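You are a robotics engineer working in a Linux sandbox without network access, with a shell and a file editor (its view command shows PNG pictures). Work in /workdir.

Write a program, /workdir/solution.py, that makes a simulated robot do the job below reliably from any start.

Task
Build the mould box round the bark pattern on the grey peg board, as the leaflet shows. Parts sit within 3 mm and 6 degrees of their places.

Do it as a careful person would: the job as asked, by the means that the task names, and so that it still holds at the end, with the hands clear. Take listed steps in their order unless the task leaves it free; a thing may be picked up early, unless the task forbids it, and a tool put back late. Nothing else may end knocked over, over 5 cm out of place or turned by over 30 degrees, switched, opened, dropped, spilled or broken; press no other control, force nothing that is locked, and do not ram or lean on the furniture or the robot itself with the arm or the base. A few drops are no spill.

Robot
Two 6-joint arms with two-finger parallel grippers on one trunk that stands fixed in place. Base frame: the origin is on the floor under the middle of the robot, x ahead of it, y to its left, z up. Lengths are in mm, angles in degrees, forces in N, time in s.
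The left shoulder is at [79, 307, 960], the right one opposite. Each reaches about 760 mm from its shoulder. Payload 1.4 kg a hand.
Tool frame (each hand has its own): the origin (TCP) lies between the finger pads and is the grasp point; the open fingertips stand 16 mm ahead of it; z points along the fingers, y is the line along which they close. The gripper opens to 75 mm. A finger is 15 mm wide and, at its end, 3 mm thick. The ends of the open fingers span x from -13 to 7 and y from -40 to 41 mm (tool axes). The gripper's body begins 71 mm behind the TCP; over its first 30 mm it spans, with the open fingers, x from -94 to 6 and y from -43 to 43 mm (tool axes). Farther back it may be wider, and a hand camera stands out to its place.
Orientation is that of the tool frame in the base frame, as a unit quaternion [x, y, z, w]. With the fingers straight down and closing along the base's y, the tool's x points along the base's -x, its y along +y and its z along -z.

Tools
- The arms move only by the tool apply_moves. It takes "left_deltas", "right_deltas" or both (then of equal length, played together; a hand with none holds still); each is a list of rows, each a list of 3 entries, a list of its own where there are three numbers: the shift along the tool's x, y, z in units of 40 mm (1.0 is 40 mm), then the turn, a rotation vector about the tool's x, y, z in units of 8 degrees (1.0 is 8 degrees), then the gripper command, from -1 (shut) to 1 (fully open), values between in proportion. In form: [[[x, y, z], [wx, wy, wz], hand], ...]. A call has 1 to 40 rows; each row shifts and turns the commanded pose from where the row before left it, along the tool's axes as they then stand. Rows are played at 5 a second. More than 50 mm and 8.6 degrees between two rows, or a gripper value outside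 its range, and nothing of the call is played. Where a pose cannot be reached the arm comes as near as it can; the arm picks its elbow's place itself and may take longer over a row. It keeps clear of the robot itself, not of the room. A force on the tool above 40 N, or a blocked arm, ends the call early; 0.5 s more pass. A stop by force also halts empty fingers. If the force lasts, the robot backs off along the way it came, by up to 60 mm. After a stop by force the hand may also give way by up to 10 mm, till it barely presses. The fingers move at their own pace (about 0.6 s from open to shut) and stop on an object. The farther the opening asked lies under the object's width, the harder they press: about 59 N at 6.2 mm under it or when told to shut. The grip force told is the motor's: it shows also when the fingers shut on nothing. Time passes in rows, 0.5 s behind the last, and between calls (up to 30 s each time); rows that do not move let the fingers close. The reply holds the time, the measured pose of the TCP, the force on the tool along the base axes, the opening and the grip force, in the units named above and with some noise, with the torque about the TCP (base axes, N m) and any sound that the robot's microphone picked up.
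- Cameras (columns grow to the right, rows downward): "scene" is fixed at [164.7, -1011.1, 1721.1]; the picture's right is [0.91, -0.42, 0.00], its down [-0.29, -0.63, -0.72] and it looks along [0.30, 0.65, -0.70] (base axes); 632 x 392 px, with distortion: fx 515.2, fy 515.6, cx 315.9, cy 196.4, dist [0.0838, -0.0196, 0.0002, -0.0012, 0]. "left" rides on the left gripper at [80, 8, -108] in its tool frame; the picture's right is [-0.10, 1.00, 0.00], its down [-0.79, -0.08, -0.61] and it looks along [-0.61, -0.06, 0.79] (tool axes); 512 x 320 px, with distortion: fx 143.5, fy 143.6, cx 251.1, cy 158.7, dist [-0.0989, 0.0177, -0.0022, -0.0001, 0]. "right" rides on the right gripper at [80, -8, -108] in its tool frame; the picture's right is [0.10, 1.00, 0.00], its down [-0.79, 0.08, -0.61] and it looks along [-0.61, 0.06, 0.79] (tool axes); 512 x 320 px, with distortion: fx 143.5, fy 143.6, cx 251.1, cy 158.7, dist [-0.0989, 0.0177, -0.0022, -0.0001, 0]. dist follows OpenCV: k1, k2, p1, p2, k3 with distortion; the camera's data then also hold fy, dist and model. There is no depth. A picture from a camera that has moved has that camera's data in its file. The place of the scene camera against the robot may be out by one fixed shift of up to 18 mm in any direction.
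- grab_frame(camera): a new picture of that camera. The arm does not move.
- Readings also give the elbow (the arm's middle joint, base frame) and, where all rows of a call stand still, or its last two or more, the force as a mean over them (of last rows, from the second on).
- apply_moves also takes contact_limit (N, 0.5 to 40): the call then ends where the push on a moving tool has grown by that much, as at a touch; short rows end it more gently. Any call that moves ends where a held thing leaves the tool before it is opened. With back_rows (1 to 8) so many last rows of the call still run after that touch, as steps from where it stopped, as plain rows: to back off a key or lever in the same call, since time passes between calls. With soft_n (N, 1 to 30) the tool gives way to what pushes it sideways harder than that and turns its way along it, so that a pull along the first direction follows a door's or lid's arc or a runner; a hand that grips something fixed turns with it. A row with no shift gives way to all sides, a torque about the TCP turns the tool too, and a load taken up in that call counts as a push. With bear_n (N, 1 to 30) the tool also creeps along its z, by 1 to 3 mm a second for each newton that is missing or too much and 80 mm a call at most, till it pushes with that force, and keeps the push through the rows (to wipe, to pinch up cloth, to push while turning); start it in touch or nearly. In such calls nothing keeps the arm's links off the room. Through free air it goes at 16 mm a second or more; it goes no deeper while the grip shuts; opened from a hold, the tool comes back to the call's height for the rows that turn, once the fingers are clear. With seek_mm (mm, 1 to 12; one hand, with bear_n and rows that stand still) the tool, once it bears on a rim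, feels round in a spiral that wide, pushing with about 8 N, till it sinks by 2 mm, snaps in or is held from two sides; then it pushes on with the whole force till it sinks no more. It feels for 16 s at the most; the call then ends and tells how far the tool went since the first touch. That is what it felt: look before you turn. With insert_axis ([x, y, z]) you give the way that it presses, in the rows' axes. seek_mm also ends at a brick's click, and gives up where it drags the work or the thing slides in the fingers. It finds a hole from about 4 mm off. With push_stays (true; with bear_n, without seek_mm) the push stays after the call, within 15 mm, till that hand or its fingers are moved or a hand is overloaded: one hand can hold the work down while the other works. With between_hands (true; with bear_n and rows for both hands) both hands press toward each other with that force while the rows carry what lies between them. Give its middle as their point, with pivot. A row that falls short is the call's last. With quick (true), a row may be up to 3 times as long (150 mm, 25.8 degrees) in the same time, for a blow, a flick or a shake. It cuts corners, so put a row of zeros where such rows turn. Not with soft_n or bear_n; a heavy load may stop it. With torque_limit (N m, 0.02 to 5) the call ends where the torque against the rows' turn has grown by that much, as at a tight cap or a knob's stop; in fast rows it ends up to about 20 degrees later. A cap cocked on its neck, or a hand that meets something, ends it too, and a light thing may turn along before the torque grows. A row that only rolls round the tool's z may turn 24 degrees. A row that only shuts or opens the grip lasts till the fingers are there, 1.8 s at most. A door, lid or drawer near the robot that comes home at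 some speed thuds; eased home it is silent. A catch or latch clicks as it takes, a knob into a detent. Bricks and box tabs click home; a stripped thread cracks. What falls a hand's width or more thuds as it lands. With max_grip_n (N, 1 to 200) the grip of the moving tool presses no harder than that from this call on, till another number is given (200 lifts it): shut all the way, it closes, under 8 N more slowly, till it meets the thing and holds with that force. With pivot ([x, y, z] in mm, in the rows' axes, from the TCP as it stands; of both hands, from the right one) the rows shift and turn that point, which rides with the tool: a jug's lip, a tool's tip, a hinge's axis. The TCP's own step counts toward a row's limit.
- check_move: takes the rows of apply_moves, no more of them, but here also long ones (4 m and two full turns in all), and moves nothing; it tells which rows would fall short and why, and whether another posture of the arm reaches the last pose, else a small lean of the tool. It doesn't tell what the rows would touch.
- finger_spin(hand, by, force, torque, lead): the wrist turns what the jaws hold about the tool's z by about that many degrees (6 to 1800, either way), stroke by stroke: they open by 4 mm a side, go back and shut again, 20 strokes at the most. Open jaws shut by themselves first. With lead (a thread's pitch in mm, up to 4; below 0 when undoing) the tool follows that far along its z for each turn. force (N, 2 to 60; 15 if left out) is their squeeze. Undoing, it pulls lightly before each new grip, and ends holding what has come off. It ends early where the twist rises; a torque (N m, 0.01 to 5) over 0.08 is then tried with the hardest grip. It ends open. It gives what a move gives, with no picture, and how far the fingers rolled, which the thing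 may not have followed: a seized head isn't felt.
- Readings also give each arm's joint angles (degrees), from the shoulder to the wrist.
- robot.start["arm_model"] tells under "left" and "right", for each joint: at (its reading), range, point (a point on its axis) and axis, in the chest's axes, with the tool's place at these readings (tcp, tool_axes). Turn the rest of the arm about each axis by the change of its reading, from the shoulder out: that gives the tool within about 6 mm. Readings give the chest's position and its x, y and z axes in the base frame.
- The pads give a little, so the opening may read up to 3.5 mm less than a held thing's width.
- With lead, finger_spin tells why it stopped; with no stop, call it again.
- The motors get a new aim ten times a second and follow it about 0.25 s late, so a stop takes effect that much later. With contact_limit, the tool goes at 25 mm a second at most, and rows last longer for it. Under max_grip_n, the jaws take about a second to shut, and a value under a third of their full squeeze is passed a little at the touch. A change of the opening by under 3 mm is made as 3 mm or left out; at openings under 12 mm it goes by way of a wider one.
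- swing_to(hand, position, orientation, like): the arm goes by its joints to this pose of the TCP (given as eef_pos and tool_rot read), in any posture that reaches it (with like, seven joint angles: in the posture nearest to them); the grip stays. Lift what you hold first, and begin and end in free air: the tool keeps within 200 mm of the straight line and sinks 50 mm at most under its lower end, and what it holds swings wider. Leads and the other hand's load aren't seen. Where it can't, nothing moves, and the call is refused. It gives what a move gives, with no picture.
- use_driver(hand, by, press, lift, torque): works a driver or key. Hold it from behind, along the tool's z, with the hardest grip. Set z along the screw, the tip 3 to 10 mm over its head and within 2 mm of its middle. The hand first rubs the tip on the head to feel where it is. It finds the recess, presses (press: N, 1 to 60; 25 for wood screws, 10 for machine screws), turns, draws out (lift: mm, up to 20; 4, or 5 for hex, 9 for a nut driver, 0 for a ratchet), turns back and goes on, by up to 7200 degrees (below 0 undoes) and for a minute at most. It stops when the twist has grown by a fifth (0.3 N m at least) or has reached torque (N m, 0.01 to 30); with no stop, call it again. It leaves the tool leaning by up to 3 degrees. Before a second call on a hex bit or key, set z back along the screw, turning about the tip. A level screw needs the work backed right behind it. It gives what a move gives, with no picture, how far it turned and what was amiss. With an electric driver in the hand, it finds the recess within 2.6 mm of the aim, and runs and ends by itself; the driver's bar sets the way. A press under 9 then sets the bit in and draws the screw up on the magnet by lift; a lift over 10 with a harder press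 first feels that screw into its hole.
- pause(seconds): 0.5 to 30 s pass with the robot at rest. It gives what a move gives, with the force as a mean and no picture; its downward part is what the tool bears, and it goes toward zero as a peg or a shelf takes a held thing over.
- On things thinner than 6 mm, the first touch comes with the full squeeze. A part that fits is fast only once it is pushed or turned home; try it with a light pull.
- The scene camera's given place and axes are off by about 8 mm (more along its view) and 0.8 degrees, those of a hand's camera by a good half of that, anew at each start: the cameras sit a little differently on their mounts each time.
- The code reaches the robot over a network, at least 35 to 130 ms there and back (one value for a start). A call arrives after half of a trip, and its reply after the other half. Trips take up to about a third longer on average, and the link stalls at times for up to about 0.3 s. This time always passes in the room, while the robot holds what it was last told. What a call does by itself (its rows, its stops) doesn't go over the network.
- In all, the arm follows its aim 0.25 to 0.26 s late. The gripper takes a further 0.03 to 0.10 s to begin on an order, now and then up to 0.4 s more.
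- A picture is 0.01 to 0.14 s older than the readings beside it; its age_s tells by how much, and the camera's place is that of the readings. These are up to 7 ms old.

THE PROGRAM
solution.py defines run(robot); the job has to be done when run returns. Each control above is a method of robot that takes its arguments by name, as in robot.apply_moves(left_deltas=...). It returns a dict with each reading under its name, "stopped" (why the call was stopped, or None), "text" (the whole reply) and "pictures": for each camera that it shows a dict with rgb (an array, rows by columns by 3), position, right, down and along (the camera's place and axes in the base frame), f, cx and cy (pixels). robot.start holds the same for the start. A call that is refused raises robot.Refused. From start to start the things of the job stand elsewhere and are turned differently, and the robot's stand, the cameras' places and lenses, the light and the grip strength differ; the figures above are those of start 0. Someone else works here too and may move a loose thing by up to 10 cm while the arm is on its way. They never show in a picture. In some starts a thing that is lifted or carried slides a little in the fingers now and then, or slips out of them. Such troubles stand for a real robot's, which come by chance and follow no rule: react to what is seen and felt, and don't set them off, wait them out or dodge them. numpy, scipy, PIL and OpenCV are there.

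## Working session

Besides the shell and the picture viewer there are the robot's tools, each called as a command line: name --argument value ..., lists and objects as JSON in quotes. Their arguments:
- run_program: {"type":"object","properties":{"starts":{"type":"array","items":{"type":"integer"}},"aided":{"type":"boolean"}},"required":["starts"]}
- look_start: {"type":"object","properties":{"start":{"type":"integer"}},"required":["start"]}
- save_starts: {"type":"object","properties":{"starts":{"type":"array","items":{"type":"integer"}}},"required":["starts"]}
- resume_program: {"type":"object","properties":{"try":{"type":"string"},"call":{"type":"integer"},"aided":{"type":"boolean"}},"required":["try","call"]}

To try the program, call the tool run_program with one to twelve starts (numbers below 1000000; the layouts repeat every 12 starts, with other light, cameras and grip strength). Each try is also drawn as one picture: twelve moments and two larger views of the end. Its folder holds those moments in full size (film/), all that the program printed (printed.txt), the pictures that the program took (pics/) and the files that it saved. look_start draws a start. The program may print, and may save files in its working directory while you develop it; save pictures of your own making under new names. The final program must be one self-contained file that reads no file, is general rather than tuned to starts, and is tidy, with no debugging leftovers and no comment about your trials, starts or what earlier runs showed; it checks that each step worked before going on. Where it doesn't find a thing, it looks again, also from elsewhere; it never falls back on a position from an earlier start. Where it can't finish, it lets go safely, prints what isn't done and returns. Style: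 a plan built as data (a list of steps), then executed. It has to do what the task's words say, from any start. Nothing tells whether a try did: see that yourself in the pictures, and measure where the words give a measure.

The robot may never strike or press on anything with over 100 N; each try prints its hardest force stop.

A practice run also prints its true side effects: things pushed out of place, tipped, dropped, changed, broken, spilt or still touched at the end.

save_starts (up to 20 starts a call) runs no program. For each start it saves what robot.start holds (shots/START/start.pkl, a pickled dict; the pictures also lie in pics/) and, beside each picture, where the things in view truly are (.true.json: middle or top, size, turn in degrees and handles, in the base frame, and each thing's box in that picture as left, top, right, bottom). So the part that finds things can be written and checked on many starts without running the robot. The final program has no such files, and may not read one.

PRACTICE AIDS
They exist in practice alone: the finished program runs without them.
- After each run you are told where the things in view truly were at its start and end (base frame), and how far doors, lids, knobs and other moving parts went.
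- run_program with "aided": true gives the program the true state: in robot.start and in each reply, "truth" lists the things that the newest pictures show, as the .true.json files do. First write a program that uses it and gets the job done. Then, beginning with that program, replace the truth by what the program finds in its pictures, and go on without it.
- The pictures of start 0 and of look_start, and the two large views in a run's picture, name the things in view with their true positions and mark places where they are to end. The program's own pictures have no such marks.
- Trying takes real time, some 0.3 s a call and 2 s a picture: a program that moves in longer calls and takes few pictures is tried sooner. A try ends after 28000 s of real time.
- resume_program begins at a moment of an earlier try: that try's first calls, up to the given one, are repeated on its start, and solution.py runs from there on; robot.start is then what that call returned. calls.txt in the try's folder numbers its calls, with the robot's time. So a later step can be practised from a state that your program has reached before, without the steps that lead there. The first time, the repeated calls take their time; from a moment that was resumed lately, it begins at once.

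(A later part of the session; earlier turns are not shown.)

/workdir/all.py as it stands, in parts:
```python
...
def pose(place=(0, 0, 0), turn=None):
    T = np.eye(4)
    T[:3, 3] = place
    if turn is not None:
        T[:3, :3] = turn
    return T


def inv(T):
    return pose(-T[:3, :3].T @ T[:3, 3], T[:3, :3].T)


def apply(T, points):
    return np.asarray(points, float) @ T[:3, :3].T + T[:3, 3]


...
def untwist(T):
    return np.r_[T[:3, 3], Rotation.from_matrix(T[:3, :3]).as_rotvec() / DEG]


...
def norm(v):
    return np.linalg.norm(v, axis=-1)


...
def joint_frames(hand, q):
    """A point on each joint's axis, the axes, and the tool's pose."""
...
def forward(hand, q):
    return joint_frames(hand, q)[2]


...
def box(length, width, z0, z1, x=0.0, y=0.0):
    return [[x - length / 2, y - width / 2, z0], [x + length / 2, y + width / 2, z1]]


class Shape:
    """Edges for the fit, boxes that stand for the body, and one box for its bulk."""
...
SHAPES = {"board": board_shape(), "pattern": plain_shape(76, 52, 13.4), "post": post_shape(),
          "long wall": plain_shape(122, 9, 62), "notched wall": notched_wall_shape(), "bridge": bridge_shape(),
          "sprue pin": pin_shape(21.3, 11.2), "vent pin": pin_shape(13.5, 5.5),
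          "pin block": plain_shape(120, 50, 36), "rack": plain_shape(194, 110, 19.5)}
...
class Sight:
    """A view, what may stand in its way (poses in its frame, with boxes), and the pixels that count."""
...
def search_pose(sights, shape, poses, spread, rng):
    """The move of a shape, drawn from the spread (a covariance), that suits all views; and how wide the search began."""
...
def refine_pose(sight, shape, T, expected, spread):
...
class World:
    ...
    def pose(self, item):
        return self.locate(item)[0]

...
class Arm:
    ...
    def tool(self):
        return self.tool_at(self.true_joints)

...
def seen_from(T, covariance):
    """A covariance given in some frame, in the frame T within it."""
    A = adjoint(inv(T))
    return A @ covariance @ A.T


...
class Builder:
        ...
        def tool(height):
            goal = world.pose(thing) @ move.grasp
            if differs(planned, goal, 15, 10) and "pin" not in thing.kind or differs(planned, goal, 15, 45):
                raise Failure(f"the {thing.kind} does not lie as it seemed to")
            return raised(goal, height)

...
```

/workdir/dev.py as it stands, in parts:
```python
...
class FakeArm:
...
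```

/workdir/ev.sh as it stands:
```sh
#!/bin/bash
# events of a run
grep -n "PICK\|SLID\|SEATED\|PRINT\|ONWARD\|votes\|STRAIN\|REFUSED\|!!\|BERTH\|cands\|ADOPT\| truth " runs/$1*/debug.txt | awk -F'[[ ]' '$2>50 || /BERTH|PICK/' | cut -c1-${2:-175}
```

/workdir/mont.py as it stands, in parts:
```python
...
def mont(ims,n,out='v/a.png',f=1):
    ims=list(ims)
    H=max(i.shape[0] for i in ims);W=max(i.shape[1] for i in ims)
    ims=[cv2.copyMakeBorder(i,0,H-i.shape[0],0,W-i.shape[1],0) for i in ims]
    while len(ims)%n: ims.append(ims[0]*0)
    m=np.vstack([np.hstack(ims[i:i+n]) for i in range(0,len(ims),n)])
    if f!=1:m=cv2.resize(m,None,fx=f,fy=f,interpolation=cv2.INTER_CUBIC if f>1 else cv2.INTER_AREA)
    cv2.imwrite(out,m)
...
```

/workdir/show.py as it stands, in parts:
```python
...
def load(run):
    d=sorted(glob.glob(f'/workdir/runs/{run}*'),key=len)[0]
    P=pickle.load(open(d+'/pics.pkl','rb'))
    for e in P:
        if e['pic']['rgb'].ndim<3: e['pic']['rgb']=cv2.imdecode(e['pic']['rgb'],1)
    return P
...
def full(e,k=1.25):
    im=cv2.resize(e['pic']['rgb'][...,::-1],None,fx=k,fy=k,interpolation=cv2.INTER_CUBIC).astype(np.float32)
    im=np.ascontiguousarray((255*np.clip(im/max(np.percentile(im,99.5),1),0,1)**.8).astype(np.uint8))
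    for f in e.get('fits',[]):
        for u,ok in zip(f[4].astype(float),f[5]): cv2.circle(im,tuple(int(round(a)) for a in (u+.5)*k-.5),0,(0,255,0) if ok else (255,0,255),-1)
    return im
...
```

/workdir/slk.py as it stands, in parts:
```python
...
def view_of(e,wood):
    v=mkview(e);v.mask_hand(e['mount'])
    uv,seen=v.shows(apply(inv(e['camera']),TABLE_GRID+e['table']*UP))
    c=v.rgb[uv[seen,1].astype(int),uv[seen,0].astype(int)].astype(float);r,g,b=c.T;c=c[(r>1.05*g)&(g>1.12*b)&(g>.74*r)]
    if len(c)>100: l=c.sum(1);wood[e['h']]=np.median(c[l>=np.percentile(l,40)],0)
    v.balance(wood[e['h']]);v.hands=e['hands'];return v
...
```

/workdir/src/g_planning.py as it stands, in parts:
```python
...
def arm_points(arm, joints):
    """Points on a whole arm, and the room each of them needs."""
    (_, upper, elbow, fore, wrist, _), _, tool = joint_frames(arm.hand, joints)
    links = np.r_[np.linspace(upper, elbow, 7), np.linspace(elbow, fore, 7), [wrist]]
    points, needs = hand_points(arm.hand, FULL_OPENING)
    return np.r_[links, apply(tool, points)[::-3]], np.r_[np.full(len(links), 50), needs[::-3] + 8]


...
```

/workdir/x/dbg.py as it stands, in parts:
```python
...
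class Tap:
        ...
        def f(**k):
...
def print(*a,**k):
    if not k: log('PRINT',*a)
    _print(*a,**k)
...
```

```bash
cd /workdir && ./ev.sh 023_start54 165 | grep -v "cands\|votes\|SEATED" | head -40; echo; ./ev.sh 023_start42 165 | grep -v "cands\|votes\|SEATED" | head -12
```

```text
15:[62 75s] ADOPT longW1 [563.4 270.9 744.6] yaw -9 tilt 0
16:[62 75s] ADOPT longW2 [547.5 172.7 745.8] yaw -9 tilt 2
17:[62 75s] ADOPT notchedW3 [540.3 123.2 747. ] yaw -9 tilt 2
18:[62 75s] ADOPT notchedW4 [555.3 221.1 745.6] yaw -9 tilt 1
19:[62 75s] ADOPT rack5 [551.5 195.9 738. ] yaw 82 tilt 0
20:[62 75s] ADOPT pattern6 [538.5 350.5 737.9] yaw -7 tilt 0
21:[62 75s] ADOPT pin block7 [ 510.8 -261.7  737.4] yaw 55 tilt 0
22:[62 75s] ADOPT bridge8 [ 564.1 -431.2  737.8] yaw -8 tilt 0
23:[62 75s] ADOPT post9 [ 411.7 -129.6  737.7] yaw 158 tilt 0
24:[62 75s] ADOPT post10 [ 407.8 -211.9  737.9] yaw -150 tilt 0
25:[62 75s] ADOPT post11 [ 673.7 -328.5  737.7] yaw -97 tilt 0
26:[62 75s] ADOPT post12 [ 691.3 -412.6  737.6] yaw -129 tilt 0
27:[62 75s] ADOPT sprue13 [ 591.2 -239.6  736.8] yaw 88 tilt 0
29:[62 75s] ADOPT vent14 [ 493.9 -285.3  741.8] yaw -39 tilt 1
30:[62 75s] BERTH [577.6 -46.9 737.3] yaw -77 tilt 0 -> [535.6 -46.9 737.3] yaw -57 tilt 0
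31:[62 75s] PICK board0 left [577.6 -46.9 737.3] yaw -77 tilt 0 pitch 25>25 tcp [-72.5 -50.   42.4] cost 3.4 -> [535.6 -46.9 737.3] yaw -57 tilt 0 stage
76:[112 155s] PICK board0 right [537.2 -39.9 739.1] yaw -55 tilt 0 pitch 20>20 tcp [ 70.  -52.1  42.6] cost 4.1 -> [535.6 -46.9 737.3] yaw -57 tilt 0 stage
121:[166 212s] PICK board0 right [530.4 -53.  737.9] yaw -57 tilt 0 pitch 20>20 tcp [ 70.  -52.1  42.6] cost 4.9 -> [535.6 -46.9 737.3] yaw -57 tilt 0 stage
166:[226 272s] PICK pattern6 left [538.7 350.8 738. ] yaw -7 tilt 0 pitch 10>10 tcp [-3.   0.  35.7] cost 5.5 -> [451.7 327.5 738. ] yaw 13 tilt 0 stage
169:[241 293s]   settled [-1.1 -0.4  1.5] rot [0.1 0.2 0.2] STRAINED
171:[244 303s] PRINT Trying again: the pattern is not where it was.
176:[257 320s] ADOPT pattern6 [483.  332.5 737.7] yaw -10 tilt 0
177:[257 320s]       truth {'centre': [483.0, 330.0, 749.0], 'yaw': -10.0, 'tilt': 0} est centre [483.  332.5 744.4]
178:[257 320s] PICK pattern6 left [483.  332.5 737.7] yaw -10 tilt 0 pitch 30>30 tcp [-8.   0.  21.9] cost 3.1 -> [535.9 -45.8 759.4] yaw -56 tilt 0 seat
195:[318 390s] PICK post9 right [ 411.2 -128.9  738.4] yaw 157 tilt 0 pitch 35>35 tcp [ 0.  0. 36.] cost 2.8 -> [616.3 -74.1 759.6] yaw 124 tilt 0 seat
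203:[344 442s]    !! None ['right hand out of reach, approached as far as the arm can: row 3 (row 3: the arm would meet the other arm; short by 6.0 mm and 0.0 degree
205:[348 445s]    !! None ['right hand out of reach, approached as far as the arm can: row 1 (row 1: the arm would meet the other arm; short by 6.0 mm and 0.0 degree
206:[348 445s]   settled [-5.3 -2.8 35. ] rot [0.1 1.8 0.5] STRAINED
207:[349 445s]    !! None ['right hand out of reach, approached as far as the arm can: row 1 (row 1: the arm would meet the other arm; short by 4.0 mm and 0.0 degree
210:[353 451s]    !! None ['right hand out of reach, approached as far as the arm can: row 2 (row 2: the arm is stretched; short by 34.0 mm and 2.0 degrees)']
211:[354 452s]    !! None ['right hand out of reach, approached as far as the arm can: row 5 (row 5: the arm would meet the other arm; short by 8.0 mm and 0.0 degree
213:[358 455s]    !! None ['right hand out of reach, approached as far as the arm can: row 1 (row 1: the arm would meet the other arm; short by 5.0 mm and 1.0 degree
214:[358 455s]   settled [-33.9  -9.2  24.3] rot [-0.9  5.4  1.2] STRAINED
215:[359 456s]    !! None ['right hand out of reach, approached as far as the arm can: row 1 (row 1: the arm would meet the other arm; short by 31.0 mm and 3.0 degre
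218:[363 461s]    !! None ["right hand out of reach, approached as far as the arm can: row 3 (row 3: the arm can't take that pose from this posture; short by 25.0 mm
220:[368 470s]   settled [-95.3 -32.5 -23.5] rot [-5.4 18.   2.9] STRAINED
221:[369 476s]    !! stopped in row 23 (right hand): the arm was blocked; the commanded pose is now the measured one []
222:[369 476s] PRINT Trying again: the right arm stopped in row 23 (right hand): the arm was blocked; the commanded pose is now the measured one.
223:[369 476s]    REFUSED swing_to it found no way there; nothing moved
224:[370 477s] ONWARD 1.5013628903787692 [617.2 -74.6 759.3] yaw 125 tilt 0 True

15:[62 74s] ADOPT longW1 [546.1 171.3 747.1] yaw -9 tilt 0
16:[62 74s] ADOPT longW2 [561.1 270.9 746.6] yaw -9 tilt 0
17:[62 74s] ADOPT notchedW3 [539.2 123.3 747.8] yaw -9 tilt 1
18:[62 74s] ADOPT notchedW4 [554.7 221.8 746.2] yaw -9 tilt 1
19:[62 74s] ADOPT rack5 [550.5 196.4 739.5] yaw 81 tilt 0
20:[62 74s] ADOPT pattern6 [537.1 350.8 739.4] yaw -7 tilt 0
21:[62 74s] ADOPT pin block7 [ 508.8 -260.9  739.3] yaw 55 tilt 0
22:[62 74s] ADOPT bridge8 [ 562.9 -430.   739.3] yaw -8 tilt 0
23:[62 74s] ADOPT post9 [ 410.4 -128.9  738.7] yaw 158 tilt 0
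24:[62 74s] ADOPT post10 [ 406.3 -210.9  738.7] yaw -150 tilt 0
25:[62 74s] ADOPT post11 [ 672.3 -327.4  738.9] yaw -97 tilt 0
26:[62 74s] ADOPT post12 [ 690.5 -411.2  738.8] yaw -132 tilt 0
```

```bash
cd /workdir && sed -n 79,98p runs/023_start38/debug.txt | cut -c1-220; echo; sed -n 163,170p runs/023_start38/debug.txt | cut -c1-200; echo; sed -n 166,171p runs/023_start54/debug.txt | cut -c1-200;  sed -n 196,204p runs/023_start54/debug.txt | cut -c1-260; grep -A6 "PICK pattern" runs/023_start42/debug.txt | head -8 | cut -c1-200
```

```text
[114 157s] PICK pattern6 left [402.8 201.3 739.6] yaw -30 tilt 1 pitch 16>15 tcp [-4.1  0.  21.5] cost 1.9 -> [491.3  58.5 761.2] yaw 10 tilt 0 seat
[118 162s]   pic 29 l board0:0.84 pattern6:0.74   
[121 164s]   pic 30 l *board0:0.14 pattern6:0.78   
[124 168s]   settled [-0.7  0.5 -0.9] rot [ 0.1 -0.1  0. ] 
[125 170s]   hold 51.4 [ 0.2 -0.6  0.8 -0.   0.4  0. ]
[128 172s]   pic 31 l *board0:0.13 pattern6:0.74  inhand [0.1 0.1 0.7 0.2 0.4 0.1] err [-68.2 -26.6  -1.1] tilt 0/1
[133 181s]   watch (array([ 524.8, -107.9,  853.5]), '225')
[136 182s]    votes post10 [0. 0. 0. 0. 0. 0. 0. 0.]
[136 182s]   pic 32 l board0:0.52,0.44/s18 pattern6:0.73,0.68  inhand [ 0.3  0.2  0.3  0.   1.1 -0.1] err [-39.3  -0.3  -1.1] tilt 1/1
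[140 189s]   pic 34 l board0:0.55,0.51/s18 pattern6:0.73,0.69  inhand [ 0.3  0.1  0.4 -0.1  1.1 -0. ] err [-29.2  -0.9  -1.4] tilt 0/0
[153 206s]   settled [ 1.  -0.8  1.6] rot [ 0.3 -0.7 -0.1] 
[154 208s]   pressed [ 0.3 -1.2 17.4] lag [ 0.3  2.3  0.7 -2.1  0.4  0.3] F [-6.4, 4.7, 8.2] open 51.4
[157 209s]    votes post12 [ 0.  -4.  -4.  -0.7  1.  -1.1 -4.  -4. ]
[157 209s]   pic 36 l board0:0.73,0.71/s18 pattern6:0.65,0.60  inhand [ 0.3  0.1  0.  -0.2  1.1 -0. ] err [ 0.2 -0.3 -1.1] tilt 1/1
[162 217s]   pic 38 l board0:0.60,0.67 *post12:-,0.36 pattern6:0.63,0.48  inhand [ 0.4  0.2  0.1 -0.2  1.2 -0. ] err [-0.   0.2 -0.6] tilt 0/0
[165 221s]   settled [ 0.2 -0.1 -1.8] rot [-0.4  0.  -0.1] 
[166 223s]   pressed [-0.  -0.7  9.7] lag [ 0.3  1.2  0.9 -1.9  0.2  0.3] F [-0.6, -2.2, 6.1] open 51.4
[172 228s]    votes post12 [0. 0. 0. 0. 0. 0. 0. 0.]
[172 228s]   pic 40 l board0:0.66,0.70 pattern6:0.74,0.71   
[172 228s] BERTH [434.3  20.3 739.3] yaw 12 tilt 0 -> [434.3  20.3 739.3] yaw 12 tilt 0

[371 554s] PICK post12 right [ 688.6 -115.9  739.2] yaw -30 tilt 0 pitch 65>65 tcp [ 0.  -5.4 59.5] cost 13.0 -> [355.6  54.4 761.2] yaw -78 tilt 0 seat
[378 569s]   pic 81 r board0:0.56/s8 post12:0.77/s8   
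[381 575s]   pic 82 r board0:0.53/s18 post12:0.48 *sprue13:0.40   
[381 575s] PRINT Trying again: the right arm cannot reach that far.
[381 575s] PICK post12 right [ 698.4 -113.6  739.2] yaw -29 tilt 0 pitch 50>50 tcp [-3.3 -3.3 60.9] cost 22.8 -> [380.  180.  738.9] yaw 15 tilt 0 stage
[386 587s]   pic 83 r *longW1:0.56 *post12:0.31 *sprue13:0.82   
[386 587s] PRINT Trying again: the post is not where it was.
[388 591s]   SWING STRAINED [ 0.2 -2.8  3.2 -1.4  0.4  0.2]

[226 272s] PICK pattern6 left [538.7 350.8 738. ] yaw -7 tilt 0 pitch 10>10 tcp [-3.   0.  35.7] cost 5.5 -> [451.7 327.5 738. ] yaw 13 tilt 0 stage
[232 284s]   pic 59 l board0:0.78 *longW2:0.86 pattern6:0.65   
[235 287s]   pic 60 l board0:0.80 pattern6:0.65   
[241 293s]   settled [-1.1 -0.4  1.5] rot [0.1 0.2 0.2] STRAINED
[244 303s]   pic 61 l board0:0.80 *pattern6:0.67   
[244 303s] PRINT Trying again: the pattern is not where it was.
[327 417s]   pic 78 r board0:0.71 post9:0.55   
[330 420s]   pic 79 r board0:0.74 *longW2:0.30 post9:0.44   
[331 422s]   settled [-0.4  0.7  0.8] rot [-0.1  0.2  0.1] 
[332 424s]   hold 29.6 [ 0.3 -1.4  0.   0.  -0.1 -0. ]
[335 427s]   pic 80 r board0:0.75 *longW2:0.02 post9:0.54  inhand [-0.4  0.  -0.  -0.2  0.1  0.3] err [-0.6 -0.2  0.7] tilt 2/1
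[340 438s]   watch (array([457.5,  28.7, 857.1]), '244')
[343 439s]   pic 81 r board0:0.73,0.67 post9:0.59,0.82  inhand [-0.7  0.  -0.1 -0.2  0.1  0.4] err [-0.2  0.4  1.4] tilt 1/1
[344 442s]    !! None ['right hand out of reach, approached as far as the arm can: row 3 (row 3: the arm would meet the other arm; short by 6.0 mm and 0.0 degrees)']
[347 443s]   pic 83 r board0:0.67,0.66 post9:0.57,0.87  inhand [-0.7  0.  -0.1 -0.1  0.1  0.4] err [-0.1 -0.3  1.6] tilt 2/2
[113 152s] PICK pattern6 left [536.8 351.1 740.1] yaw -7 tilt 0 pitch 10>10 tcp [-3.   0.  35.7] cost 5.7 -> [449.9 327.8 740.1] yaw 13 tilt 0 stage
[117 159s]   pic 29 l board0:0.77 pattern6:0.67   
[120 161s]   pic 30 l board0:0.78 pattern6:0.61   
[122 164s]   settled [-0.1 -0.3  0.6] rot [-0.3 -0.2 -0.2] 
[125 174s]   pic 31 l board0:0.84 *pattern6:0.71   
[125 174s] PRINT Trying again: the pattern is not where it was.
[130 181s]   pic 32 l   
--
```

```bash
cd /workdir && export OMP_NUM_THREADS=1 OPENBLAS_NUM_THREADS=1; grep -n "post12" runs/023_start50/debug.txt | grep "pic\|PICK" | cut -c1-170 | head -24; python3 - <<'E'
from show import *
for run in ('023_start38','023_start50'):
    P=pickle.load(open(f'runs/{run}/pics.pkl','rb'))
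    for i,e in enumerate(P):
        if e['joints'][2]<34: print(run,i,e['h'],e['joints'],e['lag'],[(f[0],round(f[1],2),f[2],f[3]) for f in e['fits'] if f[3]>40][:5])
E
```

```text
131:[258 361s]   pic 58 r board0:0.81 post11:0.51 *post12:0.33   
157:[339 480s] PICK post12 right [ 689.8 -115.6  740.1] yaw -29 tilt 0 pitch 65>65 tcp [ 0.  -5.4 59.5] cost 13.6 -> [412.8  96.1 762. ] yaw -81 tilt 0 seat
158:[348 497s]   pic 75 r board0:0.68 post12:0.63/s8 *post10:0.30   
159:[351 501s]   pic 76 r board0:0.59 *post12:0.23 *sprue13:0.30 *post9:0.04 *post10:0.13   
171:[364 519s] PICK post12 right [ 693.  -112.9  740.1] yaw -30 tilt 0 pitch 65>65 tcp [ 0.  -5.4 59.5] cost 13.8 -> [412.9  96.  762.4] yaw -81 tilt 0 seat
172:[368 533s]   pic 80 r board0:0.77 post12:0.66   
173:[371 536s]   pic 81 r *board0:0.23 *post12:0.32 *sprue13:0.19 *pattern6:0.28 *post10:0.33 *post11:0.55   
185:[384 556s] PICK post12 right [ 692.3 -114.3  740.3] yaw -30 tilt 0 pitch 65>65 tcp [ 0.  -5.4 59.5] cost 13.9 -> [412.9  95.8 762.6] yaw -81 tilt 0 seat
186:[388 570s]   pic 85 r board0:0.75 post12:0.63   
187:[391 573s]   pic 86 r board0:0.62 *post12:0.33 *sprue13:0.38 *post10:0.24 *post11:0.76   
199:[404 591s] PICK post12 right [ 692.  -113.8  740.1] yaw -30 tilt 0 pitch 65>65 tcp [ 0.  -5.4 59.5] cost 13.3 -> [413.   95.8 762.5] yaw -81 tilt 0 seat
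200:[408 604s]   pic 90 r board0:0.78 post12:0.62   
201:[411 607s]   pic 91 r board0:0.56 *post12:0.15 *sprue13:0.36 *post9:0.08 *post10:0.16   
213:[424 626s] PICK post12 right [ 692.3 -113.8  740.3] yaw -31 tilt 0 pitch 65>65 tcp [ 0.  -5.4 59.5] cost 13.1 -> [413.   95.8 762.7] yaw -81 tilt 0 seat
214:[428 639s]   pic 95 r board0:0.67 post12:0.61 *post9:0.31 *post10:0.20   
215:[431 642s]   pic 96 r board0:0.66/s3 post12:0.56 *sprue13:0.64   
218:[437 649s]   pic 97 r board0:0.55 *sprue13:0.33 *post9:0.03 *post10:0.18 post12:0.59  inhand [ 4.  -0.1  1.2 -0.  -0.2  0. ] err [ 9.5 -0.4  1.6] tilt 1/1
220:[445 660s]   pic 98 r board0:0.63,0.79 post12:0.59,0.60  inhand [ 3.1 -0.1  2.2  0.1 -0.2  0. ] err [-1.   0.5  0.8] tilt 3/4
221:[449 665s]   pic 100 r board0:0.59,0.80 post12:0.60,0.47  inhand [ 2.9 -0.1  2.4  0.2  0.   0.1] err [-0.8  1.1  0. ] tilt 1/2
225:[466 683s]   pic 102 r board0:0.80,0.83 post12:0.50,0.59   
023_start38 53 right [  2.59  63.85  29.65  76.15  -8.7  -69.59] [-0.14  0.17 -1.33  1.37 -0.21 -0.5 ] [('board', np.float64(0.81), 0, 106), ('bridge', np.float64(0.73), 0, 293), ('pin block', np.float64(0.75), 0, 139), ('post', np.float64(0.57), 0, 118), ('post', np.float64(0.63), 0, 170)]
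023_start38 81 right [  5.8   71.05  27.75  28.55 -48.37 -29.57] [-0.01  0.27  0.85 -0.82 -0.51 -0.24] [('board', np.float64(0.56), 8, 488), ('post', np.float64(0.77), 8, 63), ('post', np.float64(0.55), 0.0, 254), ('post', np.float64(0.64), 0.0, 133)]
023_start38 82 right [  5.98  77.94  30.95  18.25 -49.62 -30.35] [ 0.18  1.08  0.05 -1.03 -0.8  -0.17] [('board', np.float64(0.53), 18, 392), ('post', np.float64(0.48), 0, 327), ('sprue pin', np.float64(0.4), 0, 173), ('post', np.float64(0.52), 0, 196), ('post', np.float64(0.67), 0.0, 79)]
023_start38 84 right [21.59 66.98 24.82 66.14  5.17 70.63] [ 0.22 -2.77  2.88 -1.43  0.36  0.17] [('board', np.float64(0.78), 0.0, 58), ('pin block', np.float64(0.34), 0, 109), ('post', np.float64(0.83), 0, 131)]
023_start38 87 right [15.93 72.15 29.65 32.85  0.24  0.52] [ 0.23  0.06  0.96 -1.02  0.22  0.14] [('rack', np.float64(0.54), 0.0, 60), ('long wall', np.float64(0.31), 0, 81), ('post', np.float64(0.41), 0, 203), ('sprue pin', np.float64(0.12), 0, 126)]
023_start38 90 right [16.32 62.8  32.96 61.21 -1.38  0.03] [-0.33 -0.15 -0.6   0.46 -0.66 -0.41] [('board', np.float64(0.83), 0.0, 145), ('pin block', np.float64(0.26), 0, 110), ('notched wall', np.float64(0.29), 0, 90), ('sprue pin', np.float64(0.77), 0, 56), ('vent pin', np.float64(0.17), 0, 44)]
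023_start38 92 right [  5.82  69.75  33.95  22.94 -48.64 -29.61] [-0.25  1.23 -1.12  0.33 -0.87  0.07] [('board', np.float64(0.36), 0, 101), ('post', np.float64(0.63), 0.0, 103), ('post', np.float64(0.39), 0, 252), ('post', np.float64(0.59), 0.0, 135)]
023_start38 93 right [  5.8   80.85  27.65  23.95 -49.74 -30.5 ] [-0.22 -1.16  2.35 -1.79 -0.42 -0.3 ] [('board', np.float64(0.63), 8, 473), ('post', np.float64(0.43), 0, 175), ('sprue pin', np.float64(0.65), 0, 268), ('pattern', np.float64(0.77), 0.0, 110), ('post', np.float64(0.59), 0.0, 170)]
023_start38 94 right [15.32 72.59 29.13 33.97 -1.   -0.4 ] [ 0.22 -0.12 -0.48 -0.06  0.36  0.27] [('rack', np.float64(0.56), 0.0, 61), ('long wall', np.float64(0.41), 0, 102), ('post', np.float64(0.33), 0, 195), ('sprue pin', np.float64(0.85), 0, 111)]
023_start38 95 right [21.4  64.35 28.15 65.35  4.92 70.28] [ 0.15 -0.6   0.03 -0.31  0.37  0.3 ] [('board', np.float64(0.85), 0.0, 86), ('pin block', np.float64(0.32), 0, 106), ('vent pin', np.float64(0.12), 0, 47), ('post', np.float64(0.85), 0.0, 114)]
023_start38 173 right [39.57 54.75 30.75 76.85  9.57 24.95] [-0.05  0.55 -0.13  0.06  0.35  0.3 ] [('board', np.float64(0.88), 0.0, 103), ('rack', np.float64(0.65), 0.0, 105), ('pin block', np.float64(0.74), 0.0, 172), ('bridge', np.float64(0.77), 0.0, 146), ('long wall', np.float64(0.81), 0.0, 133)]
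023_start50 76 right [  6.41  81.55  24.75  27.05 -47.99 -29.82] [ 0.17 -1.87  2.72 -1.73  0.29  0.07] [('board', np.float64(0.59), 0.0, 217), ('post', np.float64(0.23), 0, 179), ('sprue pin', np.float64(0.3), 0, 245), ('pattern', np.float64(0.57), 0.0, 149), ('post', np.float64(0.13), 0, 119)]
023_start50 77 right [21.78 64.35 31.05 63.05  5.08 70.59] [ 0.19  0.1  -2.04  1.51  0.34  0.38] [('board', np.float64(0.79), 0.0, 105), ('pin block', np.float64(0.8), 0, 102), ('post', np.float64(0.67), 0.0, 177)]
023_start50 81 right [  6.    82.89  24.75  27.26 -48.41 -30.49] [-0.16 -2.99  3.94 -2.77 -0.33 -0.11] [('board', np.float64(0.23), 0, 232), ('post', np.float64(0.32), 0, 151), ('sprue pin', np.float64(0.19), 0, 218), ('pattern', np.float64(0.28), 0, 93), ('post', np.float64(0.33), 0, 111)]
023_start50 82 right [21.61 62.38 33.7  63.39  4.88 70.18] [ 0.25 -0.77 -0.17  0.29  0.44  0.48] [('board', np.float64(0.82), 0.0, 103), ('pin block', np.float64(0.84), 0.0, 100), ('post', np.float64(0.67), 0.0, 176)]
023_start50 86 right [  6.3   78.05  30.85  23.75 -47.8  -30.39] [ 0.09  1.22 -2.41  1.06  0.02 -0.28] [('board', np.float64(0.62), 0.0, 219), ('post', np.float64(0.33), 0, 179), ('sprue pin', np.float64(0.38), 0, 226), ('pattern', np.float64(0.61), 0.0, 141), ('post', np.float64(0.24), 0, 115)]
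023_start50 87 right [21.58 63.56 30.35 63.95  5.4  70.7 ] [ 0.06  0.17 -1.41  1.13  0.11  0.08] [('board', np.float64(0.82), 0.0, 98), ('pin block', np.float64(0.82), 0.0, 103), ('post', np.float64(0.71), 0.0, 176)]
023_start50 91 right [  6.18  79.08  28.85  24.15 -48.31 -30.19] [ 0.22 -0.35  1.22 -0.5  -0.24 -0.31] [('board', np.float64(0.56), 0.0, 215), ('post', np.float64(0.15), 0, 182), ('sprue pin', np.float64(0.36), 0, 231), ('pattern', np.float64(0.53), 0.0, 149), ('post', np.float64(0.16), 0, 117)]
023_start50 92 right [21.49 64.35 30.65 62.85  4.67 70.28] [ 0.35 -0.32 -1.74  1.33  0.51  0.37] [('board', np.float64(0.84), 0.0, 103), ('pin block', np.float64(0.81), 0.0, 104), ('post', np.float64(0.68), 0.0, 183)]
023_start50 95 right [  6.09  71.65  27.85  28.05 -47.15 -28.5 ] [-0.21  0.76  0.96 -0.97 -0.66  0.21] [('board', np.float64(0.67), 0.0, 151), ('post', np.float64(0.61), 0.0, 90), ('pattern', np.float64(0.62), 0.0, 181), ('post', np.float64(0.31), 0, 72), ('post', np.float64(0.2), 0, 164)]
023_start50 97 right [  6.59  81.06  26.45  24.35 -46.79 -29.79] [ 0.14 -1.09 -1.47  0.27 -0.07 -0.34] [('board', np.float64(0.55), 0.0, 213), ('sprue pin', np.float64(0.33), 0, 209), ('pattern', np.float64(0.56), 0.0, 155), ('post', np.float64(0.18), 0, 119), ('post', np.float64(0.59), 0.0, 119)]
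```

```bash
cd /workdir && export OMP_NUM_THREADS=1 OPENBLAS_NUM_THREADS=1; cat > t84.py <<'E'
from slk import *
def camfit(P,i,ref,wood):
    e=P[i];v=view_of(e,wood);r=P[ref];W=[(k,r['camera']@T) for k,T,l in r['world'] if not l]
    C=inv(e['camera']);sights=[]
    rng=np.random.default_rng(0);best=None
    things=[(SHAPES[k],T) for k,T in W if norm((C@T)[:3,3])<330]
    edges=[]
    for sh,T in things:
        R=T[:3,:3];edges+=zip(apply(T,sh.start),apply(T,sh.end),sh.face@R.T,sh.other@R.T,sh.kind,sh.trust)
    S=Shape(edges,[box(1,1,5000,5001)]);sight=Sight(v,[(C@T,sh.boxes+[[.6]*3,[-.6]*3]) for sh,T in things])
    sp=seen_from(C,np.diag(np.square([6,6,6,1.5,1.5,1.5])))
    for s in range(8):
        mv,_=search_pose([sight],S,[C],sp,rng);f=refine_pose(sight,S,C@mv,C,sp)
        if f and (best is None or f.support>best.support): best=f
    cam=inv(best.pose);tool=cam@inv(e['mount']);t0=e['camera']@inv(e['mount'])
    print(i,e['joints'].round(0),'sup %.2f n %d'%(best.support,len(best.points)),'tool shift',tool[:3,3]-t0[:3,3],'turn(world)',untwist(pose(turn=tool[:3,:3]@t0[:3,:3].T))[3:])
np.set_printoptions(precision=1)
P=load('023_start50');wood={}
for i in range(60,75): view_of(P[i],wood)
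for i in (75,76,77,80,81,85,86,90,91,95,96): camfit(P,i,74,wood)
P=load('023_start38');wood={}
for i in range(60,81): view_of(P[i],wood)
for i in (81,82,83,84,87,92,93,94,95): camfit(P,i,80,wood)
E
python3 t84.py
```

```text
75 [  6.  70.  35.  23. -50. -31.] sup 0.54 n 178 tool shift [-3.9 -5.9  0.3] turn(world) [ 0.5 -0.7 -0. ]
76 [  6.  82.  25.  27. -48. -30.] sup 0.46 n 313 tool shift [-14.3  -4.8   0.5] turn(world) [ 0.2 -0.5 -0.2]
77 [22. 64. 31. 63.  5. 71.] sup 0.74 n 223 tool shift [-3.3 -1.6  2.1] turn(world) [ 0.3 -0.8  0. ]
80 [  6.  68.  36.  22. -48. -29.] sup 0.67 n 132 tool shift [-2.4 -4.1  1.1] turn(world) [-0.1 -0.3 -0.7]
81 [  6.  83.  25.  27. -48. -30.] sup 0.39 n 540 tool shift [ 3.9  2.  12.3] turn(world) [-2.7  0.9 -0.2]
85 [  6.  69.  35.  23. -48. -29.] sup 0.61 n 134 tool shift [-2.1 -3.   1. ] turn(world) [-0.3 -0.2 -0.5]
86 [  6.  78.  31.  24. -48. -30.] sup 0.50 n 387 tool shift [-3.5 -4.6  1.9] turn(world) [-0.3 -0.3 -0.9]
90 [  6.  69.  36.  22. -48. -29.] sup 0.58 n 174 tool shift [-4.1 -4.7  0. ] turn(world) [ 1.1 -1.5 -0. ]
91 [  6.  79.  29.  24. -48. -30.] sup 0.41 n 386 tool shift [-6.4 -0.4 -1.2] turn(world) [-0.7  1.  -0.2]
95 [  6.  72.  28.  28. -47. -28.] sup 0.59 n 151 tool shift [-7.4 -4.8  1.7] turn(world) [ 0.  -0.6 -0.6]
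96 [  6.  76.  38.  17. -48. -29.] sup 0.47 n 568 tool shift [-2.9  1.4 -0.5] turn(world) [ 0.1 -2.1  0.5]
81 [  6.  71.  28.  29. -48. -30.] sup 0.57 n 315 tool shift [-10.3  -1.2  -0.2] turn(world) [-0.2  0.1 -0.2]
82 [  6.  78.  31.  18. -50. -30.] sup 0.48 n 633 tool shift [-9.6 -2.   0.1] turn(world) [ 0.2 -0.2 -0.4]
83 [15. 68. 38. 26. -2. -0.] sup 0.69 n 184 tool shift [-3.5 -4.1  0. ] turn(world) [0.1 0.8 0.6]
84 [22. 67. 25. 66.  5. 71.] sup 0.63 n 342 tool shift [-8.9 -1.2 -1.4] turn(world) [ 0.2 -0.2  0.2]
87 [16. 72. 30. 33.  0.  1.] sup 0.70 n 170 tool shift [-6.9 -4.5 -0.8] turn(world) [-0.4 -0.2  0.4]
92 [  6.  70.  34.  23. -49. -30.] sup 0.49 n 310 tool shift [-8.7 -3.3  1.7] turn(world) [-0.4 -0.6 -0.9]
93 [  6.  81.  28.  24. -50. -31.] sup 0.51 n 513 tool shift [-10.   -4.7  -0.1] turn(world) [-0.5  0.5 -0.4]
94 [15. 73. 29. 34. -1. -0.] sup 0.70 n 165 tool shift [-8.9 -6.8 -1. ] turn(world) [-0.1  0.2  0.8]
95 [21. 64. 28. 65.  5. 70.] sup 0.70 n 354 tool shift [-8.7 -2.8 -1.9] turn(world) [0.  0.1 0.2]
```

```bash
cd /workdir && export OMP_NUM_THREADS=1 OPENBLAS_NUM_THREADS=1; python3 - <<'E'
from show import *
ims=[]
for run,I in (('023_start50',(86,91)),('022_start4',(45,50)),('023_start38',(83,94))):
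    P=load(run)
    ims+=[lab(full(P[i]),f'{run} {i}') for i in I]
mont(ims,2)
E
```

```text
(no output)
```

View /workdir/v/a.png

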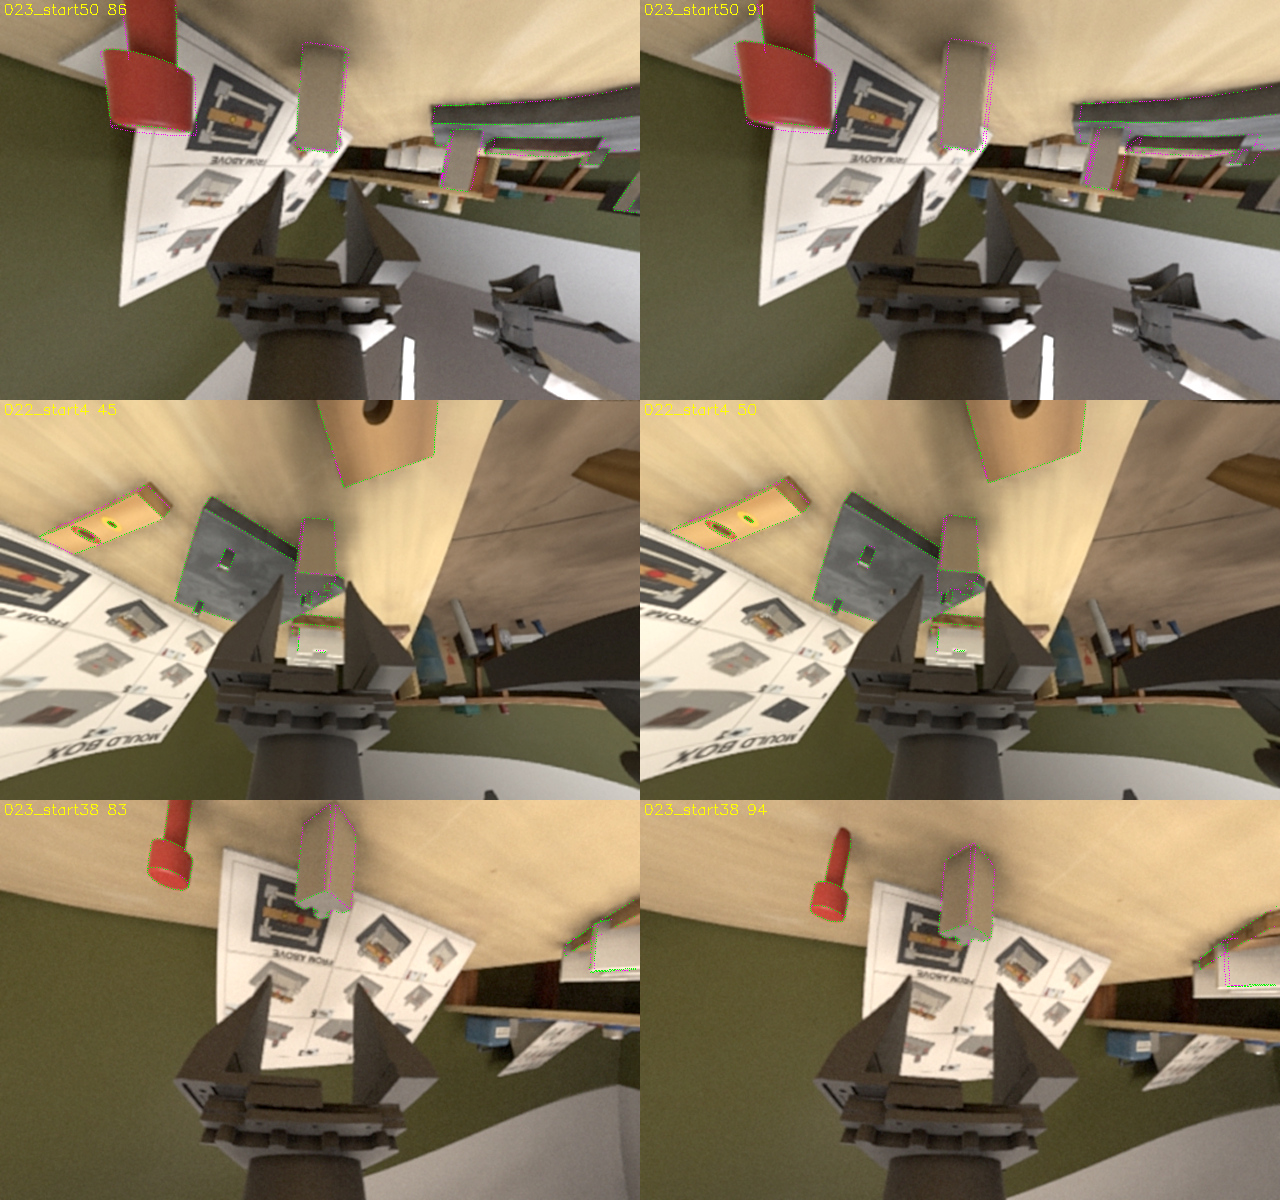

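```bash
cd /workdir && export OMP_NUM_THREADS=1 OPENBLAS_NUM_THREADS=1; python3 - <<'E'
from show import *
S={}
for d in sorted(glob.glob('runs/02[23]_*')+glob.glob('runs/019_*')):
    for i,e in enumerate(pickle.load(open(d+'/pics.pkl','rb'))):
        for f in e.get('fits',[]):
            if i>13 and f[3]>=60 and f[2]==0: S.setdefault(f[0],[]).append(f[1])
for k,v in S.items(): print(k,len(v),np.percentile(v,[1,3,10,25,50,90]))
E
```

```text
board 2280 [0.57 0.61 0.68 0.73 0.79 0.88]
rack 1400 [0.5  0.55 0.61 0.66 0.71 0.8 ]
pattern 1254 [0.31 0.39 0.51 0.59 0.66 0.76]
bridge 1171 [0.52 0.55 0.62 0.67 0.73 0.83]
long wall 2563 [0.45 0.5  0.61 0.71 0.81 0.91]
pin block 1086 [0.59 0.63 0.7  0.76 0.81 0.9 ]
notched wall 1911 [0.45 0.5  0.58 0.68 0.77 0.87]
post 5734 [0.34 0.41 0.48 0.54 0.62 0.74]
sprue pin 432 [0.34 0.62 0.68 0.75 0.8  0.87]
vent pin 163 [0.59 0.62 0.66 0.71 0.75 0.83]
```

```bash
cd /workdir && export OMP_NUM_THREADS=1 OPENBLAS_NUM_THREADS=1; python3 - <<'E'
from show import *
def clear(ea,eb):
    A=FakeArm(ea['h']);B=FakeArm(eb['h']);p,n=arm_points(A,ea['joints']);q,m=arm_points(B,eb['joints'])
    D=norm(p[:,None]-q)-n[:,None]-m;i,j=np.unravel_index(D.argmin(),D.shape)
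    ta,tb=forward(ea['h'],ea['joints']),forward(eb['h'],eb['joints'])
    seg=lambda e,t:np.r_[np.concatenate([np.linspace(*joint_frames(e['h'],e['joints'])[0][k:k+2],20) for k in (1,2,3)]),np.linspace(joint_frames(e['h'],e['joints'])[0][4],t[:3,3],20)]
    S=norm(seg(ea,ta)[:,None]-seg(eb,tb));a,b=np.unravel_index(S.argmin(),S.shape)
    return D.min(),(i if i<15 else apply(inv(ta),p[i])),(j if j<15 else apply(inv(tb),q[j])),'axis',S.min().round(),a,b
P=pickle.load(open('runs/023_start54/pics.pkl','rb'))
for i in (81,83,85): print(P[i]['joints'],P[i+1]['joints'],clear(P[i],P[i+1]))
L=[]
for d in sorted(glob.glob('runs/02[23]_*')+glob.glob('runs/019_*')):
    P=pickle.load(open(d+'/pics.pkl','rb'))
    for i in range(14,len(P)-1):
        if P[i]['h']!=P[i+1]['h'] and P[i+1]['call']==P[i]['call']+1: L.append((clear(P[i],P[i+1]),d[5:],i))
L.sort(key=lambda x:x[0][0])
for x in L[:60:6]: print(x)
L.sort(key=lambda x:x[0][4])
for x in L[:40:4]: print(x)
print(len(L),np.percentile([x[0][0] for x in L],[5,25,50]))
E
grep -l "other arm" runs/*/debug.txt
```

```text
[ 21.61  56.95  46.85  40.15  -5.88 -11.39] [-39.7   53.29  54.98  71.87   0.26  86.07] (np.float64(34.13388499314712), np.int64(12), np.int64(13), 'axis', np.float64(134.0), np.int64(36), np.int64(39))
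[ 21.68  57.75  50.45  36.85  -6.21 -11.19] [-39.7   53.29  54.99  71.81   0.21  86.07] (np.float64(30.514347155359168), array([  6.  ,  48.  , -90.33]), array([-37.09,  61.7 , -70.  ]), 'axis', np.float64(134.0), np.int64(36), np.int64(43))
[ 21.69  57.79  50.41  36.92  -6.22 -11.19] [-39.71  53.29  54.95  71.79   0.21  86.06] (np.float64(30.23133759383296), array([  6.  ,  48.  , -90.33]), array([-37.09,  61.7 , -70.  ]), 'axis', np.float64(133.0), np.int64(36), np.int64(44))
((np.float64(-9.785300252853443), array([ -56.5,   48. , -100. ]), array([-66.78,  60.98, -56.  ]), 'axis', np.float64(137.0), np.int64(47), np.int64(59)), '023_start54', 91)
((np.float64(18.410441061851635), array([  6.  ,  48.  , -90.33]), array([-39.11,  60.98, -56.  ]), 'axis', np.float64(148.0), np.int64(51), np.int64(59)), '023_start50', 173)
((np.float64(22.983929623661858), array([-94.,  48., -71.]), array([ -1.82, -61.7 , -70.  ]), 'axis', np.float64(167.0), np.int64(79), np.int64(79)), '019_start44', 21)
((np.float64(24.308513080988547), array([  6.  ,  48.  , -90.33]), array([-10.64,  61.7 , -70.  ]), 'axis', np.float64(148.0), np.int64(33), np.int64(39)), '019_start47', 164)
((np.float64(25.152557556514928), array([-10.64,  61.7 , -70.  ]), array([-37.09,  61.7 , -70.  ]), 'axis', np.float64(167.0), np.int64(79), np.int64(77)), '019_start44', 122)
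((np.float64(25.573637196101622), array([-10.64,  61.7 , -70.  ]), array([-37.09,  61.7 , -70.  ]), 'axis', np.float64(167.0), np.int64(79), np.int64(79)), '019_start44', 124)
((np.float64(26.074473821592804), array([  62.79,   -6.51, -124.19]), array([-81.18, -61.7 , -70.  ]), 'axis', np.float64(209.0), np.int64(79), np.int64(79)), '019_start47', 110)
((np.float64(26.41496354264686), array([-22. , -37.5,  -2. ]), array([ -1.63,  57.17, -42.  ]), 'axis', np.float64(126.0), np.int64(79), np.int64(76)), '022_start45', 82)
((np.float64(27.00053877676058), array([-11.44,  60.98, -56.  ]), array([ -1.82, -61.7 , -70.  ]), 'axis', np.float64(167.0), np.int64(61), np.int64(59)), '019_start41', 137)
((np.float64(27.549941133549943), array([  6.  ,  48.  , -90.33]), array([-37.09,  61.7 , -70.  ]), 'axis', np.float64(164.0), np.int64(73), np.int64(71)), '019_start47', 151)
((np.float64(32.62245946209213), array([-22. , -37.5,  -2. ]), array([ -1.14,  52.05, -30.  ]), 'axis', np.float64(124.0), np.int64(79), np.int64(79)), '022_start45', 84)
((np.float64(44.90146183393113), array([-15. ,  37.5,   5. ]), array([-27.5 ,  57.17, -42.  ]), 'axis', np.float64(127.0), np.int64(79), np.int64(77)), '022_start48', 111)
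((np.float64(38.8685884231844), array([-94.  ,   6.86, -71.  ]), array([ -1.82, -61.7 , -70.  ]), 'axis', np.float64(131.0), np.int64(79), np.int64(79)), '023_start54', 124)
((np.float64(18.973174592262865), array([  6.  ,  48.  , -90.33]), array([-37.09,  61.7 , -70.  ]), 'axis', np.float64(133.0), np.int64(37), np.int64(43)), '023_start54', 89)
((np.float64(30.514347155359168), array([  6.  ,  48.  , -90.33]), array([-37.09,  61.7 , -70.  ]), 'axis', np.float64(134.0), np.int64(36), np.int64(43)), '023_start54', 83)
((np.float64(35.565817432606366), np.int64(9), np.int64(13), 'axis', np.float64(135.0), np.int64(27), np.int64(39)), '022_start48', 27)
((np.float64(33.08616537753181), array([-90. ,  61.7, -70. ]), array([-57.56, -60.98, -56.  ]), 'axis', np.float64(137.0), np.int64(28), np.int64(39)), '022_start48', 31)
((np.float64(32.76952826485543), array([-94.,  48., -71.]), array([-29.89, -60.98, -56.  ]), 'axis', np.float64(139.0), np.int64(29), np.int64(41)), '022_start42', 72)
((np.float64(41.065055915163754), array([-40. ,  37.5, -20. ]), array([  6.  , -48.  , -90.33]), 'axis', np.float64(139.0), np.int64(79), np.int64(75)), '019_start37', 106)
((np.float64(39.241688172333), array([ -94.,   48., -100.]), np.int64(9), 'axis', np.float64(141.0), np.int64(79), np.int64(77)), '023_start54', 122)
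790 [26.2  34.14 41.87]
runs/022_start42/debug.txt
runs/023_start54/debug.txt
```

```bash
cd /workdir && grep -h "!!" runs/01[789]*/debug.txt runs/02*/debug.txt | sed 's/^\[[^]]*\] *//; s/row [0-9]*/row N/g; s/left\|right/H/g' | grep -o "(row N: [^)]*)\|stopped in.*" | sed 's/short by \([0-9]\)\.[0-9]/short by <10/; s/short by [0-9][0-9][0-9]*\.[0-9]/short by BIG/; s/and [0-9.]* degrees//' | sort | uniq -c | sort -rn | cut -c1-200 | head -20; grep -B3 -A3 "!!.*reach" runs/022_start42/debug.txt runs/023_start38/debug.txt runs/022_start4/debug.txt | cut -c1-230 | head -30
```

```text
      6 (row N: the arm would meet the robot's body; short by <10 mm )
      6 (row N: the arm would meet the other arm; short by <10 mm )
      2 stopped in row N (H hand): the held thing H the tool; the commanded pose is now the measured one []
      2 stopped in row N (H hand): the force on the tool passed its limit at 40 N (the readings are from after the stop); the commanded pose is now the measured one []
      1 stopped in row N (H hand): the arm was blocked; the commanded pose is now the measured one []
      1 (row N: the arm would meet the other arm; short by BIG mm )
      1 (row N: the arm is stretched; short by BIG mm )
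      1 (row N: the arm can't take that pose from this posture; short by BIG mm )
runs/022_start42/debug.txt-[737 961s]   pic 156 r bridge8:0.77,0.66  inhand [-0.8  0.1 -0.1 -0.1  0.1  0.3] err [0.6 0.1 0.6] tilt 0/0
runs/022_start42/debug.txt-[741 968s]   settled [ 0.8 -0.3  0.9] rot [-0.3 -0.3  0.1] 
runs/022_start42/debug.txt-[742 970s]   pressed [2.3 2.4 6.7] lag [-0.3  1.5  0.3 -0.7 -0.5  0.2] F [1.9, 1.6, 4.4] open 23.0
runs/022_start42/debug.txt:[745 972s]    !! None ['right hand out of reach, approached as far as the arm can: row 1 (row 1: the arm would meet the other arm; short by 5.0 mm and 0.0 degrees)']
runs/022_start42/debug.txt-[748 973s]   pic 158 r board0:0.78,0.72 bridge8:0.79,0.69   
runs/022_start42/debug.txt-[748 973s] PICK bridge8 left [ 422.4 -138.3  740. ] yaw -60 tilt 0 pitch 35>35 tcp [-5.7  0.  21.2] cost 3.5 -> [533.5 -43.9 809.4] yaw -57 tilt 0 seat
runs/022_start42/debug.txt-[757 993s]   pic 160 l board0:0.68 bridge8:0.70   
```

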